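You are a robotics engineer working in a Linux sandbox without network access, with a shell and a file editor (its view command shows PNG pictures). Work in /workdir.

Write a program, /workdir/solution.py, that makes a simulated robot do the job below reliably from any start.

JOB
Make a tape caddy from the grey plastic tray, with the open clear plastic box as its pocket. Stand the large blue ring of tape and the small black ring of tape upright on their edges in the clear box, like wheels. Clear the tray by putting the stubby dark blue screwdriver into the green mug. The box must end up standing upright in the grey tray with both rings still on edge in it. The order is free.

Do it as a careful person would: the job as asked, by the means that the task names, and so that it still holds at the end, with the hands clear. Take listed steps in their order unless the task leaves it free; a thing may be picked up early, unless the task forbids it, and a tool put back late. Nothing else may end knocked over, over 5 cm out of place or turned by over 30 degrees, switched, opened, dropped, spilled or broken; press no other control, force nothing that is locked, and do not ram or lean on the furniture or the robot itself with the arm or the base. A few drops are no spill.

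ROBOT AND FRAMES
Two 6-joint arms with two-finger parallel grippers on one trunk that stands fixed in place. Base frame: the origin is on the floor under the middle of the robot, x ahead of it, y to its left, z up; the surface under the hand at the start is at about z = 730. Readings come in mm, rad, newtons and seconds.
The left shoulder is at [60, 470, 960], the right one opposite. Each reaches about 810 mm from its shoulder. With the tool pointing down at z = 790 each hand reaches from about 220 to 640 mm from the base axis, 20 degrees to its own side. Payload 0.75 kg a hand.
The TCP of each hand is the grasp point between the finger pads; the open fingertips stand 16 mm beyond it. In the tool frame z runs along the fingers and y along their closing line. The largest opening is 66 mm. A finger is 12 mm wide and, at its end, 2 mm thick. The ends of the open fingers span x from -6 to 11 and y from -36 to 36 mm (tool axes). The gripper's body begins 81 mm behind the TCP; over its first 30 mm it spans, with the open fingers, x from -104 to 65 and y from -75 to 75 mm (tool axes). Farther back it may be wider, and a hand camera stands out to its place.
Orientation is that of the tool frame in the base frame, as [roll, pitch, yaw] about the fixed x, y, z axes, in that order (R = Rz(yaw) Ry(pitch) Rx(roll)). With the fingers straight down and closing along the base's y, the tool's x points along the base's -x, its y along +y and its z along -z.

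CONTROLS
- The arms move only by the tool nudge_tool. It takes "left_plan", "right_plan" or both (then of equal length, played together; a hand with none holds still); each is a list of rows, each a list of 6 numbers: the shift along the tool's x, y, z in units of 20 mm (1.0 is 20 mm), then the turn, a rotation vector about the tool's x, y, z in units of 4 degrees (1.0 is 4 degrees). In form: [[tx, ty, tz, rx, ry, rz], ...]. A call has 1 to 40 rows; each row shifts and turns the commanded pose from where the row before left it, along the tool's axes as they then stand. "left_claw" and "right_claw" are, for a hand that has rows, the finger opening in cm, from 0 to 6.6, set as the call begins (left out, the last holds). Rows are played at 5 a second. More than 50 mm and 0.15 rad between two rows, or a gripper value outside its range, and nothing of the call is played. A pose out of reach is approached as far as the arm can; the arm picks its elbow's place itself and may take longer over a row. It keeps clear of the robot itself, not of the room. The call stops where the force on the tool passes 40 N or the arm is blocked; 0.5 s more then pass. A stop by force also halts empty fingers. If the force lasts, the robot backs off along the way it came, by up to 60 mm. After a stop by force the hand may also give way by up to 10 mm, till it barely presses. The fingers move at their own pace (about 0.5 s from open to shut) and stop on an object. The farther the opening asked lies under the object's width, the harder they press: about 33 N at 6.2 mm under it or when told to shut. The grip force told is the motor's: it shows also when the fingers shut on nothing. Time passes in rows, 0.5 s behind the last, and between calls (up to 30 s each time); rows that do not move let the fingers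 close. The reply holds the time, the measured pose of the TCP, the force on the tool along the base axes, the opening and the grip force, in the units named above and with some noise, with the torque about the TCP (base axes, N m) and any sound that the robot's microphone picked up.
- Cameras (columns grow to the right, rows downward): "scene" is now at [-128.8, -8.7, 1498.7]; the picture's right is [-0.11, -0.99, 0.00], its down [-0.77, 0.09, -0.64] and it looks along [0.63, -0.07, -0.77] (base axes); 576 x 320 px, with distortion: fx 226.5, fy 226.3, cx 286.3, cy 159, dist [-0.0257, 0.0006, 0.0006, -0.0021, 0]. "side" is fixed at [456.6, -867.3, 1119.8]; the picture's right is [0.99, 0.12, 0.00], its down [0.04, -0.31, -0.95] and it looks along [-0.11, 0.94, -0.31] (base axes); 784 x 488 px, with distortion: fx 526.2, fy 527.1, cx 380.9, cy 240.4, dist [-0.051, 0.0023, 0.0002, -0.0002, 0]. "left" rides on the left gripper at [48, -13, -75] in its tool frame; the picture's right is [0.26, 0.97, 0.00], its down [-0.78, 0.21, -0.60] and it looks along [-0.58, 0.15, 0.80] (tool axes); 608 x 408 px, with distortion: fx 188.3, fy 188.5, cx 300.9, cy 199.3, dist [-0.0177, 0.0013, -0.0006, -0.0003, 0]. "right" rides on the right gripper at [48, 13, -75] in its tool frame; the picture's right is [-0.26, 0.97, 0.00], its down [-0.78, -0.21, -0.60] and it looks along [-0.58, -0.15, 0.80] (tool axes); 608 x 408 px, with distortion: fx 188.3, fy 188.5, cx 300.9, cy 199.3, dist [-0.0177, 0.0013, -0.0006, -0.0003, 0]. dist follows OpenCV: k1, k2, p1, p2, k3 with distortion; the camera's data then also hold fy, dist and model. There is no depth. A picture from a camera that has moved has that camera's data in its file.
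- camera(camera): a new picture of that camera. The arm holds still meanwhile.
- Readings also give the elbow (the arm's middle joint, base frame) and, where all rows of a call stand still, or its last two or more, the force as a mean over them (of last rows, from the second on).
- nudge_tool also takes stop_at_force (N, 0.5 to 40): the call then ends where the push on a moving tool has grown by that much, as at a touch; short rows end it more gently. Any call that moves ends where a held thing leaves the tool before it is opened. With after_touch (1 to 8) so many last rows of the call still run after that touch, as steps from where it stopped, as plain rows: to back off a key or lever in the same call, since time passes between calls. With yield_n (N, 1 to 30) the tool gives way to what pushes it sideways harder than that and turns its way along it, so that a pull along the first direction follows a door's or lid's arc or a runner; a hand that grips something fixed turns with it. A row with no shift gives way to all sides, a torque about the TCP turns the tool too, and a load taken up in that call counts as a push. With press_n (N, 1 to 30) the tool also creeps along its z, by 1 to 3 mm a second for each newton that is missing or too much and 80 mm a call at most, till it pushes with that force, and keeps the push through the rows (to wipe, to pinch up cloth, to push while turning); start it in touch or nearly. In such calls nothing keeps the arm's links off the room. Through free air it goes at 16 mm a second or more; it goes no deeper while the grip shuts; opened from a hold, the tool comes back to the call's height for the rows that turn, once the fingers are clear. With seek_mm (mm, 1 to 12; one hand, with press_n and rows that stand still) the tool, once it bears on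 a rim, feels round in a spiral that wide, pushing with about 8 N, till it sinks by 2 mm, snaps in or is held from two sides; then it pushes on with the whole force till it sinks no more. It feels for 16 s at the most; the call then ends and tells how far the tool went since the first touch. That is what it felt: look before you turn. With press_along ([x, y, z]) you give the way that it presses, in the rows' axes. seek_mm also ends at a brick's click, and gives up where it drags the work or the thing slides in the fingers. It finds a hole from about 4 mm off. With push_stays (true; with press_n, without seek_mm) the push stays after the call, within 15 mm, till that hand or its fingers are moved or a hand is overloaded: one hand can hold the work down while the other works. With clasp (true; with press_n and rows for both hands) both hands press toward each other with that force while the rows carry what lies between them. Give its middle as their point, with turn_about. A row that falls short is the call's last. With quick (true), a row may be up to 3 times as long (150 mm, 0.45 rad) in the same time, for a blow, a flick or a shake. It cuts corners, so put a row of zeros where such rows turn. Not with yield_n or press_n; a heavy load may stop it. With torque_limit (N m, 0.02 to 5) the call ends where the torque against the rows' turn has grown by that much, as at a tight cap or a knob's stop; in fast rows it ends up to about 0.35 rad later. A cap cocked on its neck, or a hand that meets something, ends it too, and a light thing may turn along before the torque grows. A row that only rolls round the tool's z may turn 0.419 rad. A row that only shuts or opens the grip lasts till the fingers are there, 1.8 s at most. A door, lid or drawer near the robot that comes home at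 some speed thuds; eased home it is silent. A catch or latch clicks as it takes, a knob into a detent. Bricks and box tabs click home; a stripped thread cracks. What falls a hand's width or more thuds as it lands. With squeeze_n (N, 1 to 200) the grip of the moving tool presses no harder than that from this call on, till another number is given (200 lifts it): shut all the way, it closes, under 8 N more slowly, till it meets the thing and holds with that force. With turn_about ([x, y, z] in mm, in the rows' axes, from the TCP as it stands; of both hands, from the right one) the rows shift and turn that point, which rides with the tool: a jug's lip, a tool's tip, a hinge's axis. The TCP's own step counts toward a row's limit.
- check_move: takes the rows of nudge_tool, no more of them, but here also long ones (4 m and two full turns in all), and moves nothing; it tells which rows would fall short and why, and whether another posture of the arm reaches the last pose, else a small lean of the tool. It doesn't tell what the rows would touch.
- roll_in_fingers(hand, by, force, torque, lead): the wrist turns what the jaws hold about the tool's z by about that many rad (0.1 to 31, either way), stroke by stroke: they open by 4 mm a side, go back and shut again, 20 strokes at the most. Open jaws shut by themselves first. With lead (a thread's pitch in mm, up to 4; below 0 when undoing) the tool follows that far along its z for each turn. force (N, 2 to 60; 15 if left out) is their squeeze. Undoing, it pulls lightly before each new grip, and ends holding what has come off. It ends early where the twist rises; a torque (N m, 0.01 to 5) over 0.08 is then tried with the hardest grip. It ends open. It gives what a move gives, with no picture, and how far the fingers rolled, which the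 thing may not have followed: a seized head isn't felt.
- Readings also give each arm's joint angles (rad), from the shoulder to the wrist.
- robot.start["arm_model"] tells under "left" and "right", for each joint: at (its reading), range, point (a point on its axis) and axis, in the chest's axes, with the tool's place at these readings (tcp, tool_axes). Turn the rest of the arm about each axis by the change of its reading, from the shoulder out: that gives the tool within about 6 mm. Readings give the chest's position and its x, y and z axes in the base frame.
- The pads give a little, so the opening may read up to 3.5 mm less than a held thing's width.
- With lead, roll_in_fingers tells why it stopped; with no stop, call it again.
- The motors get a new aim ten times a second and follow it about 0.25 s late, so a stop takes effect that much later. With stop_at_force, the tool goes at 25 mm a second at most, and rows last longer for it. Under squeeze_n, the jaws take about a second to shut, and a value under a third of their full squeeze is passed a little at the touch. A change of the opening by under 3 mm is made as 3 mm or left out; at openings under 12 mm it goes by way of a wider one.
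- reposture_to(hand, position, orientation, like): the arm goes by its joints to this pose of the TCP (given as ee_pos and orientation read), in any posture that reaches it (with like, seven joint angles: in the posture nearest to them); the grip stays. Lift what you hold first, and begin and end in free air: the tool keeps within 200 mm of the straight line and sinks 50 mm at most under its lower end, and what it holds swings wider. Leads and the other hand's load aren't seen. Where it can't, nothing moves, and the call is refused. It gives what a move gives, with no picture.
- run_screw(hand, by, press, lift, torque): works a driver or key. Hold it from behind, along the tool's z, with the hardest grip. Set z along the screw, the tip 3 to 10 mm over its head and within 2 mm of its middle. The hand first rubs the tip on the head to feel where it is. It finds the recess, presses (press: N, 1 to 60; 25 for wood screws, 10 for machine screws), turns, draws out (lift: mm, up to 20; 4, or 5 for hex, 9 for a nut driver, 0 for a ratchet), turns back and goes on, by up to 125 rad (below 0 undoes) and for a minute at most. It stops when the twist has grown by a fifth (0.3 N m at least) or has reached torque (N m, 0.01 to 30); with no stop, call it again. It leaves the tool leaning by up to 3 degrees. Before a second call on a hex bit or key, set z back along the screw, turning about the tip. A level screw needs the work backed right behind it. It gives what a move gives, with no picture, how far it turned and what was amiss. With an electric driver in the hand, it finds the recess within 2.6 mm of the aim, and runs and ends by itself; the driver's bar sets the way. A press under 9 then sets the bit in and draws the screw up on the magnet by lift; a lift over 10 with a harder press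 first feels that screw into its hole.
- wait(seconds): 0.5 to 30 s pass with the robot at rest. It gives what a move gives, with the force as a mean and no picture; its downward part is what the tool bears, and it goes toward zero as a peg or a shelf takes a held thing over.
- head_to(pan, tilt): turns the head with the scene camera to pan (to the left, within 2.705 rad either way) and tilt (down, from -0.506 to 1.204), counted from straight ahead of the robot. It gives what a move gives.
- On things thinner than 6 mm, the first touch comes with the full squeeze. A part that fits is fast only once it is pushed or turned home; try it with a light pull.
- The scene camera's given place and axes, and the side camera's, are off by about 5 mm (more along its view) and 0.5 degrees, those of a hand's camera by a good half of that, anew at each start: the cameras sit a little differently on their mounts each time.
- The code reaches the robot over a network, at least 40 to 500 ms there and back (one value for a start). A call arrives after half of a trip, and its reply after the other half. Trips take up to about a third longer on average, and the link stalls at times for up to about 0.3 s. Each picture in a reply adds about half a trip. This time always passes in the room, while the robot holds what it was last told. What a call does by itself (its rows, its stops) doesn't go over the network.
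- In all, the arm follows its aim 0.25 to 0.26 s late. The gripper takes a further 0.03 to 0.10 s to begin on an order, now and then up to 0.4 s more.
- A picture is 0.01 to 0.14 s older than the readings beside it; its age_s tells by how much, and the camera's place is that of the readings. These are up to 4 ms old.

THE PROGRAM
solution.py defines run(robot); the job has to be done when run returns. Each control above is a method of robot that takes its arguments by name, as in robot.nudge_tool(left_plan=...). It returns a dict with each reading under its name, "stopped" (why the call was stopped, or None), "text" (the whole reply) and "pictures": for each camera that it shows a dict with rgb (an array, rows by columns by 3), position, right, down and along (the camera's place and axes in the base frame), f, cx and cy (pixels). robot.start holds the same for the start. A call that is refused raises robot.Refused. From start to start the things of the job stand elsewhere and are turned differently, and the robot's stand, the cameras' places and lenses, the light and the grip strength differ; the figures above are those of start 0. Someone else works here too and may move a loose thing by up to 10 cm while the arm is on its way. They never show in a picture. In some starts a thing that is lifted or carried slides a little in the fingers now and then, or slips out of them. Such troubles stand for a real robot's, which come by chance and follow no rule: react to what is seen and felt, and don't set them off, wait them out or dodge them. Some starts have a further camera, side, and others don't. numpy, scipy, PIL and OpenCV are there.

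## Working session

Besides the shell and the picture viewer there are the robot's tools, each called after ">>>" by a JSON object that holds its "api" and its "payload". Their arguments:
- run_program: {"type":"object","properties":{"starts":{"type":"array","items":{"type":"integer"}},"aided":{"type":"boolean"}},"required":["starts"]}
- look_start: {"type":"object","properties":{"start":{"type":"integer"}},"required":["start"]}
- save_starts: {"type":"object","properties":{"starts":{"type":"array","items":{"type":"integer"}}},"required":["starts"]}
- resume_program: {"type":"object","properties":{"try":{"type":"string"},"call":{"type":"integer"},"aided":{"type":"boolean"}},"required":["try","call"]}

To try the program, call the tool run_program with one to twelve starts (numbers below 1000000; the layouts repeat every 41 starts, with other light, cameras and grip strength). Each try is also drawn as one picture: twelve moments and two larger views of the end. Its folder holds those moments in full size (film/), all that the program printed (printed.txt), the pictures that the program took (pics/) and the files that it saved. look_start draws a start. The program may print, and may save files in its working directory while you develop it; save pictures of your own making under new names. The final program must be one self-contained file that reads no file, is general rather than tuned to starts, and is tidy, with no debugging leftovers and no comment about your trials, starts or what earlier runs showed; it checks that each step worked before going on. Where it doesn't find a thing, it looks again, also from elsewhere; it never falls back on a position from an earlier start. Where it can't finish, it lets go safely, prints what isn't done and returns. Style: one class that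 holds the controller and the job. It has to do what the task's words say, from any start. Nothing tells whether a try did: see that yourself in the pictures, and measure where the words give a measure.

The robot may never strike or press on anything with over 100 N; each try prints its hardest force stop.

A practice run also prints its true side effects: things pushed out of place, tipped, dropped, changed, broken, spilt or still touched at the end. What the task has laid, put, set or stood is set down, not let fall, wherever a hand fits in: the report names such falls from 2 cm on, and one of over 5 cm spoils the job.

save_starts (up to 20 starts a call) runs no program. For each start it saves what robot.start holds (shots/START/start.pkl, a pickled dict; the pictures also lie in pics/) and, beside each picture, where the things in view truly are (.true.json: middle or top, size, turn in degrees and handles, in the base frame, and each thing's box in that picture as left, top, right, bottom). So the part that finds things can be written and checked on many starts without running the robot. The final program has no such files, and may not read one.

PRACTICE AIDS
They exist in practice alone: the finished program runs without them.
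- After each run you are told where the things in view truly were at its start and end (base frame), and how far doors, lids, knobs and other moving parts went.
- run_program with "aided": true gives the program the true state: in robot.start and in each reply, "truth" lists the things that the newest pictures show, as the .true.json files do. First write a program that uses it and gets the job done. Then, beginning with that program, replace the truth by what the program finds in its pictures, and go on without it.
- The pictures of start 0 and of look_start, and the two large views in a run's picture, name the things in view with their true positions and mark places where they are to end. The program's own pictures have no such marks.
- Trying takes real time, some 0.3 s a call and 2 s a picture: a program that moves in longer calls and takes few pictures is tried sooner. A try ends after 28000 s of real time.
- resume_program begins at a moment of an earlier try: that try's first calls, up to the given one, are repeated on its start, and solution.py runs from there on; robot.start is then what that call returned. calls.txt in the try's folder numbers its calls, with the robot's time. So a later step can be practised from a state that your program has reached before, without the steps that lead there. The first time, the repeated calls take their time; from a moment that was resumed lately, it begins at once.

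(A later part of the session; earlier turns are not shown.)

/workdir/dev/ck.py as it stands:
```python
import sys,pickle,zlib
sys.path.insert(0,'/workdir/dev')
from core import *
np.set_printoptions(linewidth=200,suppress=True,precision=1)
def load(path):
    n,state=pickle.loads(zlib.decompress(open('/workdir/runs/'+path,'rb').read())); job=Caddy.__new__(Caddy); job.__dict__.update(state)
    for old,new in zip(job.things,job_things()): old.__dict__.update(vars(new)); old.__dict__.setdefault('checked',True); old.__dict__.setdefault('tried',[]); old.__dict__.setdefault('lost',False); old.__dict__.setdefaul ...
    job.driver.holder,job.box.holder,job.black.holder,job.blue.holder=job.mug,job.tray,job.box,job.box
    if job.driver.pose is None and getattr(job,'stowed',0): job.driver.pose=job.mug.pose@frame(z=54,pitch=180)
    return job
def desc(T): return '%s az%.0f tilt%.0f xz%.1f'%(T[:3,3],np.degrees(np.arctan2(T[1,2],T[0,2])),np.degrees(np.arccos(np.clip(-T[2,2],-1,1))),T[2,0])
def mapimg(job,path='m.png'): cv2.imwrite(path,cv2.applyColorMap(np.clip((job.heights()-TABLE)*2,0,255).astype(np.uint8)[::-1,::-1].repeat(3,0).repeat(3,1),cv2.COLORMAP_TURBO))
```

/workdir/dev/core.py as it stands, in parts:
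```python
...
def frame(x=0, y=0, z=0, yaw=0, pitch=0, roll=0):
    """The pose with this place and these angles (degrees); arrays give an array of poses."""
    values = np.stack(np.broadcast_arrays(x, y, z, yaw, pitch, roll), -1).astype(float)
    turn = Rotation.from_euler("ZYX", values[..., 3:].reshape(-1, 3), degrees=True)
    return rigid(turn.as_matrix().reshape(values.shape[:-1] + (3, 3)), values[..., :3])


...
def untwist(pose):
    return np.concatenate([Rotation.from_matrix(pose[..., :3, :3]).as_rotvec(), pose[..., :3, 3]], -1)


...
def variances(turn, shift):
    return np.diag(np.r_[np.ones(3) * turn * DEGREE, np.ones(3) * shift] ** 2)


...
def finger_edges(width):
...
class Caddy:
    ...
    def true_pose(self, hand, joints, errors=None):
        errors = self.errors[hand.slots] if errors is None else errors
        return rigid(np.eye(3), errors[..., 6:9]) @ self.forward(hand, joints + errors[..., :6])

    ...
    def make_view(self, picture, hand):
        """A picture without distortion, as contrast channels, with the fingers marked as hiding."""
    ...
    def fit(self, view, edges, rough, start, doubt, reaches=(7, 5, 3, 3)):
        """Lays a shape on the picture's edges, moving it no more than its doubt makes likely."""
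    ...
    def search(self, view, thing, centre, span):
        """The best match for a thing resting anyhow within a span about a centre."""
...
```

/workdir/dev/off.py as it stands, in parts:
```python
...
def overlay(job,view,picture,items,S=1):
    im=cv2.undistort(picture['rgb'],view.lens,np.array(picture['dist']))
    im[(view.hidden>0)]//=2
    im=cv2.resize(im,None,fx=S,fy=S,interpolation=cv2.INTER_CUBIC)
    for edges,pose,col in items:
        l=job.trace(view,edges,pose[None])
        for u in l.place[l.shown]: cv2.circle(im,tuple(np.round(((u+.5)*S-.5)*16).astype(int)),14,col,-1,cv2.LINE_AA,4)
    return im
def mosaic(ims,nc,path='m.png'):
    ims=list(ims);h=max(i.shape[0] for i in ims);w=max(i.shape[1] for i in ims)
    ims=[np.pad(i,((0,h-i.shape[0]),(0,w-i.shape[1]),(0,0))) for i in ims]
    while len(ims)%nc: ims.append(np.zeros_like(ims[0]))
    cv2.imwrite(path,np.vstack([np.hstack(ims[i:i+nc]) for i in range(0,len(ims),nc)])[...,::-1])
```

>>> {"api": "run_program", "payload": {"starts": [128,216,161,209,207], "aided": true}}

```text
start 128: the program ran to its end; ended at 493 s after 194 calls; force stops 0; side effects: none; picture: runs/047_start128/film.png
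truly, at the start (base frame, mm): masking tape middle [364.0, 10.0, 742.0], turned -22.0 degrees; spares box top [411.0, -330.0, 734.0], turned 114.0 degrees; insulating tape middle [586.0, -450.0, 739.0], turned -86.0 degrees; stubby screwdriver middle [660.0, -200.0, 750.0], turned 180.0 degrees; mug middle [574.0, 236.0, 777.0], turned -94.0 degrees; spares box middle [411.0, -330.0, 760.0], turned 114.0 degrees; ball tray top [660.0, -200.0, 734.0], turned -90.0 degrees; lid middle [400.0, -500.0, 748.0], turned 180.0 degrees; sponge middle [595.0, 80.0, 746.0]
truly, at the end (base frame, mm): masking tape middle [657.0, -193.0, 794.0], turned 173.0 degrees; spares box top [658.0, -178.0, 738.0], turned -10.0 degrees; insulating tape middle [665.0, -166.0, 769.0], turned 174.0 degrees; stubby screwdriver middle [583.0, 260.0, 784.0], turned 45.0 degrees; mug middle [574.0, 236.0, 777.0], turned -94.0 degrees; spares box middle [658.0, -178.0, 764.0], turned -10.0 degrees; ball tray top [665.0, -189.0, 734.0], turned -92.0 degrees; lid middle [400.0, -500.0, 748.0], turned 180.0 degrees
truly, parts that move: top pedestal drawer slides from 0 (shut) to 455 (open) mm: 0 at the start, 0 to 0 on the way, 0 at the end; space bar slides from 0 (shut) to 1 (open) mm: -0 at the start, -0 to -0 on the way, -0 at the end
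something is in the way of the black ring

start 216: the program ran to its end; ended at 431 s after 191 calls; force stops 0; side effects: none; picture: runs/047_start216/film.png
truly, at the start (base frame, mm): masking tape middle [412.0, -15.0, 742.0], turned 71.0 degrees; spares box top [345.0, -277.0, 734.0], turned 159.0 degrees; insulating tape middle [450.0, -408.0, 739.0], turned -9.0 degrees; stubby screwdriver middle [660.0, -250.0, 750.0], turned 180.0 degrees; mug middle [640.0, 204.0, 777.0], turned -147.0 degrees; spares box middle [345.0, -277.0, 760.0], turned 159.0 degrees; ball tray top [660.0, -250.0, 734.0], turned -90.0 degrees; sponge middle [595.0, 30.0, 746.0]; ball tube cap middle [710.0, -30.0, 868.0], turned 180.0 degrees
truly, at the end (base frame, mm): masking tape middle [670.0, -263.0, 793.0], turned 173.0 degrees; spares box top [664.0, -248.0, 738.0], turned -7.0 degrees; insulating tape middle [645.0, -231.0, 769.0], turned -7.0 degrees; stubby screwdriver middle [692.0, 167.0, 784.0], turned -17.0 degrees; mug middle [669.0, 161.0, 777.0], turned -142.0 degrees; spares box middle [664.0, -248.0, 764.0], turned -7.0 degrees; lid middle [400.0, -550.0, 748.0], turned 180.0 degrees
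truly, parts that move: top pedestal drawer slides from 0 (shut) to 455 (open) mm: 0 at the start, 0 to 0 on the way, 0 at the end
the screwdriver slipped out of the fingers

start 161: the program ran to its end; ended at 547 s after 210 calls; force stops 0; side effects: none; picture: runs/047_start161/film.png
truly, at the start (base frame, mm): masking tape middle [405.0, -41.0, 742.0], turned -30.0 degrees; spares box top [403.0, -293.0, 734.0], turned -8.0 degrees; insulating tape middle [589.0, -448.0, 739.0], turned -157.0 degrees; stubby screwdriver middle [660.0, -200.0, 750.0], turned 180.0 degrees; mug middle [566.0, 226.0, 777.0], turned -22.0 degrees; spares box middle [403.0, -293.0, 760.0], turned -8.0 degrees; ball tray top [660.0, -200.0, 734.0], turned -90.0 degrees; sponge middle [595.0, 80.0, 746.0]; ball tube cap middle [710.0, 20.0, 868.0], turned 180.0 degrees; ball tube middle [710.0, 20.0, 797.0], turned 180.0 degrees; lid middle [400.0, -500.0, 748.0], turned 180.0 degrees
truly, at the end (base frame, mm): masking tape middle [651.0, -192.0, 792.0], turned 175.0 degrees; spares box top [659.0, -180.0, 738.0], turned 173.0 degrees; insulating tape middle [664.0, -168.0, 769.0], turned -5.0 degrees; stubby screwdriver middle [554.0, 240.0, 784.0], turned 58.0 degrees; mug middle [566.0, 226.0, 777.0], turned -22.0 degrees; spares box middle [659.0, -180.0, 764.0], turned 173.0 degrees; ball tray top [669.0, -191.0, 734.0], turned -92.0 degrees; lid middle [400.0, -500.0, 748.0], turned 180.0 degrees
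truly, parts that move: top pedestal drawer slides from 0 (shut) to 455 (open) mm: 0 at the start, 0 to 0 on the way, 0 at the end; space bar slides from 0 (shut) to 1 (open) mm: -0 at the start, -0 to -0 on the way, -0 at the end; middle pedestal drawer slides from 0 (shut) to 455 (open) mm: 0 at the start, 0 to 0 on the way, 0 at the end
the screwdriver slipped out of the fingers

start 209: the program ran to its end; ended at 512 s after 186 calls; force stops 0; side effects: none; picture: runs/047_start209/film.png
truly, at the start (base frame, mm): masking tape middle [363.0, -60.0, 742.0], turned -8.0 degrees; spares box top [418.0, -317.0, 734.0], turned 129.0 degrees; insulating tape middle [554.0, -397.0, 739.0], turned 87.0 degrees; stubby screwdriver middle [660.0, -200.0, 750.0], turned 180.0 degrees; mug middle [570.0, 249.0, 777.0], turned -6.0 degrees; spares box middle [418.0, -317.0, 760.0], turned 129.0 degrees; ball tray top [660.0, -200.0, 734.0], turned -90.0 degrees; sponge middle [595.0, 80.0, 746.0]; ball tube cap middle [710.0, 20.0, 868.0], turned 180.0 degrees; ball tube middle [710.0, 20.0, 797.0], turned 180.0 degrees; lid middle [400.0, -500.0, 748.0], turned 180.0 degrees
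truly, at the end (base frame, mm): masking tape middle [657.0, -209.0, 792.0], turned 165.0 degrees; spares box top [658.0, -193.0, 738.0], turned -8.0 degrees; insulating tape middle [660.0, -182.0, 768.0], turned 175.0 degrees; stubby screwdriver middle [557.0, 254.0, 783.0], turned 53.0 degrees; mug middle [569.0, 248.0, 777.0], turned -4.0 degrees; spares box middle [658.0, -193.0, 764.0], turned -8.0 degrees; ball tray top [659.0, -201.0, 734.0], turned -90.0 degrees; lid middle [400.0, -500.0, 748.0], turned 180.0 degrees
truly, parts that move: top pedestal drawer slides from 0 (shut) to 455 (open) mm: 0 at the start, 0 to 0 on the way, 0 at the end

start 207: the program ran to its end; ended at 512 s after 199 calls; force stops 0; side effects: none; picture: runs/047_start207/film.png
truly, at the start (base frame, mm): masking tape middle [356.0, -128.0, 742.0], turned 95.0 degrees; spares box top [320.0, -395.0, 734.0], turned 18.0 degrees; insulating tape middle [496.0, -394.0, 739.0], turned 116.0 degrees; stubby screwdriver middle [610.0, -250.0, 750.0], turned -180.0 degrees; mug middle [548.0, 201.0, 777.0], turned 80.0 degrees; spares box middle [320.0, -395.0, 760.0], turned 18.0 degrees; ball tray top [610.0, -250.0, 734.0], turned -90.0 degrees; lid middle [350.0, -550.0, 748.0], turned -180.0 degrees; sponge middle [545.0, 30.0, 746.0]; ball tube cap middle [660.0, -30.0, 868.0], turned -180.0 degrees; usb stick middle [586.0, -425.0, 734.0], turned -110.0 degrees; ball tube middle [660.0, -30.0, 797.0], turned -180.0 degrees
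truly, at the end (base frame, mm): masking tape middle [619.0, -261.0, 792.0], turned 172.0 degrees; spares box top [609.0, -247.0, 738.0], turned 171.0 degrees; insulating tape middle [633.0, -236.0, 769.0], turned -8.0 degrees; stubby screwdriver middle [547.0, 177.0, 783.0], turned -71.0 degrees; mug middle [548.0, 201.0, 777.0], turned 80.0 degrees; spares box middle [609.0, -247.0, 764.0], turned 171.0 degrees; ball tray top [611.0, -249.0, 734.0], turned -89.0 degrees; lid middle [350.0, -550.0, 748.0], turned -180.0 degrees
the screwdriver is not where it was
```

```bash
cd /workdir/runs; for s in 128 161 209; do echo == $s; awk '/PLAN black.*hold 2/{p=1} /fingers 0/{if(p)print; p=0} p' 047_start$s/log.txt | grep -E "glide r \[ *[0-9.]+ +-[0-9.]+ +7[45]|fingers|FAILED" | sed -e 's/  */ /g' -e 's/xz[0-9.]* //' | cut -c1-125; done; for s in 128 161; do grep -E "^ *[0-9]+ right " 047_start$s/log.txt | cut -c1-85; done
```

```text
== 128
108 glide r [ 572.2 -418.2 747. ] az-72 tilt34 err [1.8 6.3 7.2] [0.7 0.2 0.2] n1 F [-24.4 -2.9 17.5] w 65.7
109 glide r [ 580.8 -444.8 757.2] az-72 tilt34 err [4.4 1.8 5.9] [0.9 0.2 0.8] n1 F [-1.2 1.6 -2.2] w 66.0
110 FAILED something is in the way of the black ring
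121 glide r [ 576.6 -480.9 747. ] az72 tilt34 err [ 0.1 -4.5 7.2] [-0.4 0.1 -0.2] n1 F [-22.4 -1.9 17.2] w 64.5
122 glide r [ 585.3 -454.2 757.2] az72 tilt34 err [-0.1 1.6 -0.4] [0.1 0.2 0.2] n1 F [-16.2 0.8 6.5] w 66.0
123 fingers 0 60.1 [ 586.5 -453. 756.7]
== 161
130 glide r [ 581.4 -413.8 747. ] az-60 tilt34 err [0.3 1.9 2.1] [ 0.1 -0.1 0. ] n1 F [-17.5 -3.1 8.9] w 65.7
131 glide r [ 595.4 -438. 752.1] az-60 tilt34 err [ 0.3 1.5 -0. ] [ 0. -0.2 0. ] n1 F [-18.2 -3.8 5.9] w 66.0
132 fingers 0 60.7 [ 596.7 -436.8 752.4]
== 209
113 glide r [ 538.9 -371.8 747. ] az-60 tilt34 err [0.9 0.7 0.9] [-0. 0.1 -0.1] n1 F [-15.3 -5.6 9.5] w 65.2
114 glide r [ 552.9 -396. 748. ] az-60 tilt34 err [ 1.6 6.1 -0.1] [ 0.5 -0. -0.6] n1 F [-15.4 -0.6 8.9] w 65.5
115 fingers 0 61.0 [ 555.8 -393.4 748. ]
194 right [-1.3 -0.7 -0.   3.7  2.7 -0.8] [ 1.3 -1.9  1.2] [ 1.  -1.9 -0.9] bias [[-0
210 right [ 0.8  0.2 -0.9 -1.6 -1.8  1. ] [-3.   0.9 -0.5] [ 1.3  1.2 -2.4] bias [[-0
```

```bash
cd /workdir/dev; python3 - <<'E'
import glob,re,numpy as np,pickle,cv2
from ck import *
from off import overlay,mosaic
from types import SimpleNamespace as NS
for d in ('047_start128','046_start128','047_start161','047_start209','047_start216'):
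    t=open('/workdir/runs/'+d+'/log.txt').read(); s=''
    for p in re.split(r'\n(?= *\d+ STEP)',t):
        m=re.search(r'PLAN (\w+)( ring)? right \w+ hold (\d)',p); g=re.search(r'glide.*\[ *(\S+) +(\S+) +\S+ *\] az.* err \[(.*?)\] .*\n *\d+ +fingers 0',p)
        if m and g: s+=' %s%s(%s,%s) %s'%(m[1][:3],m[3],g[1][:3],g[2][:4],g[3].split()[2])
    print(d,s)
ims=[]
for d in ('047_start128','047_start161','047_start209'):
    L=pickle.load(open('/workdir/runs/'+d+'/log.pkl','rb')); job=Caddy(NS(start=L[0][2])); h=job.right; k=0
    for n,(name,kw,r) in enumerate(L):
        if name=='camera' and kw['camera']=='right' and L[n-1][2]['right_width']>64 and k<5:
            p=dict(r['pictures']['right']); p['rgb']=cv2.imdecode(p['rgb'],1); job.reading=L[n-1][2]; v=job.make_view(p,h); v.hidden=v.hidden*0
            tool=job.true_pose(h,v.joints); m=job.fit(v,finger_edges(v.width),0,tool,variances(0.3,4),(14,10,6,3,3,2)); k+=1
            print(d,n,'w',v.width,'q %.2f'%m.quality,untwist(inv(tool)@m.pose)[3:])
            if k==1: ims.append(overlay(job,v,p,[(finger_edges(v.width),m.pose,(255,0,255))])[130:408,60:560])
mosaic(ims,3)
E
```

```text
047_start128  scr1(625,-197) 4.5 box0(441,-317) 0.4 bla2(585,-454) -0.4 bla0(573,-457) -0.8 blu1(327,-18.) -0.4
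046_start128  scr1(628,-196) 4. box0(446,-315) 0.1 blu1(326,-14.) -0.
047_start161  scr1(639,-196) 3.5 scr0(687,-202) 2.9 box0(420,-251) 2.6 bla2(595,-438) -0. bla0(591,-429) 0.1 blu1(378,-68.) 1.7
047_start209  scr1(632,-204) -1.1 box0(454,-301) 0.1 bla2(552,-396) -0.1 bla0(506,-388) 0.6 blu1(346,-107) 0.1
047_start216  scr0(687,-253) 4.3 box0(367,-246) 1.2 bla2(452,-405) -0.8 bla0(457,-419) -0.1 blu1(374,-42.) -0.
047_start128 19 w 66.0 q 0.68 [-0.62 -0.43 -4.8 ]
047_start128 21 w 66.0 q 0.80 [-2.67 -3.15  3.23]
047_start128 24 w 66.0 q 0.74 [-2.7  -3.09  3.24]
047_start128 26 w 66.0 q 0.76 [-0.57 -0.38 -4.22]
047_start128 29 w 66.0 q 0.79 [-2.63 -3.17  3.07]
047_start161 17 w 66.0 q 0.60 [ 1.49  0.48 -5.47]
047_start161 19 w 66.0 q 0.82 [-0.49 -2.22  3.01]
047_start161 22 w 66.0 q 0.82 [-0.5  -2.17  3.07]
047_start161 24 w 66.0 q 0.66 [-0.44 -2.23  2.94]
047_start161 27 w 66.0 q 0.79 [-0.44 -2.25  2.88]
047_start209 18 w 65.9 q 0.76 [ 0.98 -1.49 -1.97]
047_start209 20 w 65.9 q 0.81 [ 1.04 -1.49 -2.03]
047_start209 23 w 65.9 q 0.73 [ 0.99 -1.4  -1.75]
047_start209 25 w 65.9 q 0.78 [ 1.02 -1.36 -1.84]
047_start209 28 w 65.9 q 0.78 [ 1.07 -1.55 -2.1 ]
```

View /workdir/dev/m.png

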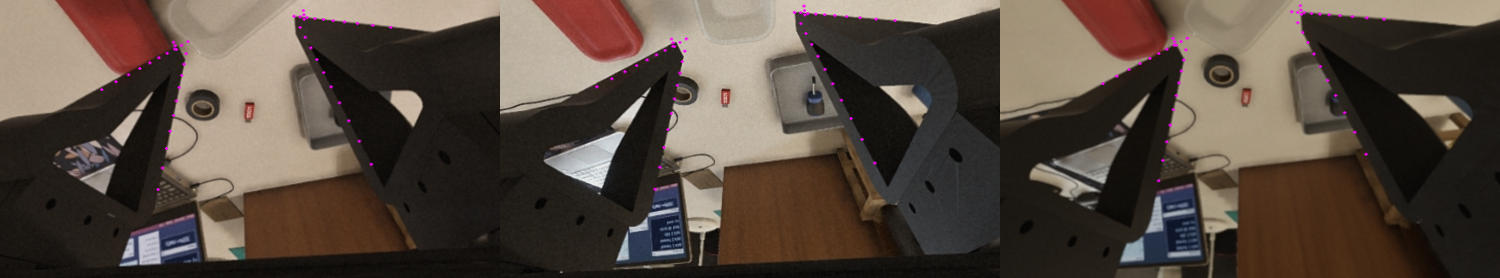

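```bash
cd /workdir/dev; cat > fc.py <<'E'
import glob,numpy as np,pickle,cv2,sys
from ck import *
from types import SimpleNamespace as NS
out={}; seen=set()
ds=sorted(glob.glob('/workdir/runs/03[3-9]*')+glob.glob('/workdir/runs/04*'))
for d in ds:
    s=int(d.split('start')[1])
    if s in seen or s%2!=int(sys.argv[1]): continue
    try: L=pickle.load(open(d+'/log.pkl','rb'))
    except Exception: continue
    if L[1][0]=='old' or 'arm_model' not in L[0][2]: continue
    seen.add(s); job=Caddy(NS(start=L[0][2]))
    for h in job.hands:
        R=[]
        for n,(name,kw,r) in enumerate(L):
            if name=='camera' and kw['camera']==h.name and L[n-1][2].get(h.name+'_width',0)>64 and len(R)<8:
                p=dict(r['pictures'][h.name]); p['rgb']=cv2.imdecode(p['rgb'],1); job.reading=L[n-1][2]; v=job.make_view(p,h); v.hidden=v.hidden*0
                tool=job.true_pose(h,v.joints); M=[job.fit(v,finger_edges(v.width),0,tool@frame(z=z),variances(0.3,4),(14,10,6,3,3,2)) for z in (0,-5,5)]
                R.append([np.r_[m.quality,untwist(inv(tool)@m.pose)[3:]] for m in M])
        out[s,h.name]=np.array(R)
pickle.dump(out,open('/workdir/data/fc%s.pkl'%sys.argv[1],'wb'))
E
(OMP_NUM_THREADS=1 python3 fc.py 0 & OMP_NUM_THREADS=1 python3 fc.py 1; wait); python3 - <<'E'
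import pickle,numpy as np
from numpy.linalg import norm
np.set_printoptions(linewidth=200,suppress=True,precision=2)
O={**pickle.load(open('/workdir/data/fc0.pkl','rb')),**pickle.load(open('/workdir/data/fc1.pkl','rb'))}
P={k:[] for k in ('first','multi1','best2','best4','best4single','median4')}; T=[]
for key,R in O.items():
    if len(R)<4: continue
    B=np.array([r[np.argmax(r[:,0])] for r in R]); ref=np.median(B[np.argsort(-B[:,0])[:5],1:],0); T.append(ref)
    first=next((r[0] for r in R if r[0,0]>.5),R[0,0])
    for k,x in (('first',first[1:]),('multi1',B[0,1:]),('best2',B[np.argmax(B[:2,0]),1:]),('best4',B[np.argmax(B[:4,0]),1:]),('best4single',R[np.argmax(R[:4,0,0]),0,1:]),('median4',np.median(B[:4,1:],0))): P[k].append(norm(x-ref))
    if norm(first[1:]-ref)>2 or P['best4'][-1]>1.5: print(key,'first',first,'ref',ref,'multi1 %.1f best4 %.1f'%(P['multi1'][-1],P['best4'][-1]),B[:4,0])
for k,v in P.items(): v=np.array(v); print(k,len(v),'>1mm',(v>1).sum(),'>2',(v>2).sum(),'>5',(v>5).sum())
print('spread',np.std(T,0),np.mean(T,0))
E
```

```text
(128, 'right') first [ 0.65 -0.66 -0.51 -5.12] ref [-2.67 -3.1   3.19] multi1 8.7 best4 0.1 [0.68 0.81 0.73 0.48]
(80, 'right') first [ 0.6  -0.46 -0.88 -7.3 ] ref [-2.37 -3.38  1.29] multi1 0.2 best4 0.1 [0.77 0.79 0.54 0.42]
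(101, 'left') first [ 0.57 -6.57  1.61  3.47] ref [-6.68  1.49  3.57] multi1 0.1 best4 8.1 [0.57 0.52 0.68 0.56]
(125, 'left') first [ 0.52  0.45 -1.15 -7.71] ref [-4.08 -3.21  2.11] multi1 0.1 best4 0.1 [0.78 0.67 0.56 0.68]
(141, 'left') first [ 0.55  0.6  -4.26 -1.49] ref [-2.16 -1.78  5.28] multi1 7.6 best4 0.1 [0.55 0.57 0.77 0.61]
(75, 'right') first [ 0.65 -5.35 -0.64 -4.54] ref [-7.5  -3.23  3.51] multi1 8.1 best4 0.0 [0.68 0.79 0.83 0.6 ]
(113, 'left') first [ 0.61 -2.09 -0.54 -6.85] ref [-4.13  1.98  1.3 ] multi1 0.1 best4 0.2 [0.75 0.59 0.78 0.72]
(161, 'right') first [ 0.61  1.53  0.53 -5.23] ref [-0.49 -2.22  3.03] multi1 8.6 best4 0.0 [0.65 0.84 0.8  0.67]
first 178 >1mm 7 >2 7 >5 7
multi1 178 >1mm 4 >2 4 >5 4
best2 178 >1mm 2 >2 2 >5 2
best4 178 >1mm 1 >2 1 >5 1
best4single 178 >1mm 1 >2 1 >5 1
median4 178 >1mm 6 >2 6 >5 2
spread [2.4  1.75 3.16] [-0.32 -0.18 -0.08]
```

```bash
cd /workdir/dev; wc -l core.py debug.py; ls bak; grep -n "def \|^class " core.py
```

```text
 1313 core.py
  103 debug.py
 1416 total
core_010.py
core_012.py
core_012pre.py
core_016.py
core_021.py
core_028.py
core_031.py
core_035.py
core_036.py
core_039.py
core_040.py
core_041.py
core_043.py
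core_046.py
core_047.py
28:def rigid(rotation, position):
34:def frame(x=0, y=0, z=0, yaw=0, pitch=0, roll=0):
41:def frames(**choices):
47:def twist(motion):
51:def untwist(pose):
55:def adjoint(pose):
61:def apply(pose, points):
65:def apart(pose, others):
70:def variances(turn, shift):
74:def outline(half, radius, step=7.0):
88:def around(heading, radial, axial):
92:def edge_rows(points, tangents, left, right, channel, sign):
99:def nearby(rows):
104:def loop(radius, height, channel, sign, half=(0, 0), angles=(None, 90), step=7.0):
113:def shell(profile, channel, half=(0, 0), step=7.0):
132:def hold(rest, pads, opening, release, widths, cost=0, threaded=False, entry=None):
141:def make_ring(name, radius, core, width, channel, tint):
161:def make_driver():
174:def make_box():
186:def job_things():
198:def finger_lines(width):
205:def finger_edges(width):
214:def finger_points(width):
221:def hand_points(side):
230:class Failed(Exception):
234:class Caddy:
235:    def __init__(self, robot):
255:    def make_hand(self, name):
266:    def read_pose(self, hand):
270:    def width(self, hand):
274:    def forward(hand, joints):
281:    def inverse(hand, pose):
294:    def true_pose(self, hand, joints, errors=None):
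298:    def joints_for(self, hand, pose):
302:    def joints(self, hand):
305:    def tool(self, hand):
310:    def add_unknowns(self, covariance):
318:    def locate(self, view):
327:    def note(self, view, thing, match, trusted):
349:    def calibrate(self):
364:    def calibrate_fingers(self, view):
380:    def told_pose(picture):
384:    def take(self, hand=None):
388:    def make_view(self, picture, hand):
411:    def hide_fingers(self, view):
421:    def table_white(self, view, rgb):
432:    def pixels(view, points):
439:    def trace(self, view, edges, poses):
454:    def slopes_across(view, line, reach):
464:    def find_edges(self, view, line, reach):
475:    def fit(self, view, edges, rough, start, doubt, reaches=(7, 5, 3, 3)):
508:    def vote(self, view, edges, poses, step):
536:    def freedom(pose, shift, turn, propped):
542:    def beyond(holder, points):
549:    def support(self, thing, points):
554:    def settled(self, thing, pose):
563:    def fit_resting(self, view, thing, pose, propped):
579:    def attitudes(thing, propped):
589:    def believable(self, view, thing, points):
595:    def search(self, view, thing, centre, span):
621:    def cover(self, view, thing):
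629:    def hide_others(self, view, thing):
640:    def recognise(self, view, thing, wanted):
664:    def collar_in_mug(self, view):
673:    def observe(self, view, wanted):
697:    def look(self, hand=None, *wanted):
708:    def fit_held(self, view, slides):
716:    def check_grip(self, view):
734:    def viewpoint(self, hand, thing, point):
753:    def visit(self, thing, point, hands):
762:    def seek(self, thing):
780:    def verify(self, *things):
784:    def survey(self):
801:    def cells(points):
806:    def widen(heights, margin):
810:    def map_table(self):
828:    def heights(self, limit=300, without=None):
838:    def clearance(self, heights, points):
844:    def strain(self, hand, poses, opening, without=None):
862:    def rim_strain(self, hand, poses, opening, holder):
869:    def open_spots(self, thing):
880:    def lag(hand, joints, way):
889:    def order(self, control, **arguments):
895:    def take_over(self, hand):
901:    def play(self, hand, poses, opening=None):
915:    def follow(self, hand, path, opening=None, learn=True):
934:    def eased(motion, speed):
939:    def line(self, hand, start, goal, speed):
943:    def glide(self, hand, *goals, speed=12, opening=None, within=None, learn=True):
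956:    def travel(self, hand, goal):
979:    def home(hand):
982:    def parked(self, hand):
985:    def park(self, *hands):
990:    def make_way(self, hand):
993:    def set_fingers(self, hand, opening):
998:    def variants(self, thing):
1006:    def pick_cost(self, hand, thing, hold, tools):
1018:    def place_cost(self, hand, thing, hold, goal, tools):
1028:    def ways_to(self, goal, hand, thing, hold, grips):
1033:    def final_goal(self, thing, hand=None):
1055:    def table_goal(self, thing, hand):
1074:    def plans(self, thing, make_goal):
1091:    def choose(self, thing):
1108:    def pick(self, plan):
1138:    def clear_of_table(self, hand, start, end):
1144:    def back_off(self, hand, thing, reason):
1150:    def hover(self, hand, make_goal):
1173:    def place(self, hand, make_goal):
1191:    def let_go(self, hand):
1201:    def unload(self, hand):
1209:    def loss(self, hand):
1214:    def unsettle(self, thing):
1220:    def transfer(self, plan):
1232:    def lower(self, hand):
1242:    def in_place(self, thing):
1252:    def astray(self, thing):
1257:    def ready_for(self, thing):
1262:    def recover(self):
1270:    def attempt(self, action, *arguments):
1279:    def step(self, thing):
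1290:    def advance(self, thing):
1297:    def work(self):
1307:    def run(self):
1312:def run(robot):
```

```bash
cd /workdir/dev; cat fc.py; cat build.py; cat ed.py
```

```text
import glob,numpy as np,pickle,cv2,sys
from ck import *
from types import SimpleNamespace as NS
out={}; seen=set()
ds=sorted(glob.glob('/workdir/runs/03[3-9]*')+glob.glob('/workdir/runs/04*'))
for d in ds:
    s=int(d.split('start')[1])
    if s in seen or s%2!=int(sys.argv[1]): continue
    try: L=pickle.load(open(d+'/log.pkl','rb'))
    except Exception: continue
    if L[1][0]=='old' or 'arm_model' not in L[0][2]: continue
    seen.add(s); job=Caddy(NS(start=L[0][2]))
    for h in job.hands:
        R=[]
        for n,(name,kw,r) in enumerate(L):
            if name=='camera' and kw['camera']==h.name and L[n-1][2].get(h.name+'_width',0)>64 and len(R)<8:
                p=dict(r['pictures'][h.name]); p['rgb']=cv2.imdecode(p['rgb'],1); job.reading=L[n-1][2]; v=job.make_view(p,h); v.hidden=v.hidden*0
                tool=job.true_pose(h,v.joints); M=[job.fit(v,finger_edges(v.width),0,tool@frame(z=z),variances(0.3,4),(14,10,6,3,3,2)) for z in (0,-5,5)]
                R.append([np.r_[m.quality,untwist(inv(tool)@m.pose)[3:]] for m in M])
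        out[s,h.name]=np.array(R)
pickle.dump(out,open('/workdir/data/fc%s.pkl'%sys.argv[1],'wb'))
# usage: build.py [steps] [checkpoint]
import sys,os,py_compile
a=sys.argv[1:]
s=open('/workdir/dev/core.py').read();s=s[:s.index('def run(robot):')]
open('/workdir/solution.py','w').write(s+'DROP=%s\n'%os.environ.get('DROP','None')+'STEPS=[%s]; RESUME=%r\n'%(a[0] if a else 99, os.path.join('/workdir/runs',a[1]) if len(a)>1 else None)+open('/workdir/dev/debug.py').read())
py_compile.compile('/workdir/solution.py',doraise=True); print('built',a)
class Ed:
    def __init__(s,p='/workdir/dev/core.py'): s.p=p; s.s=open(p).read()
    def rep(s,a,b):
        assert s.s.count(a)==1,(s.s.count(a),a)
        s.s=s.s.replace(a,b)
    def between(s,a,b,new):
        i=s.s.index(a); j=s.s.index(b,i+1); assert s.s.count(a)==1,a
        s.s=s.s[:i]+new+s.s[j:]
    def save(s): open(s.p,'w').write(s.s)
```

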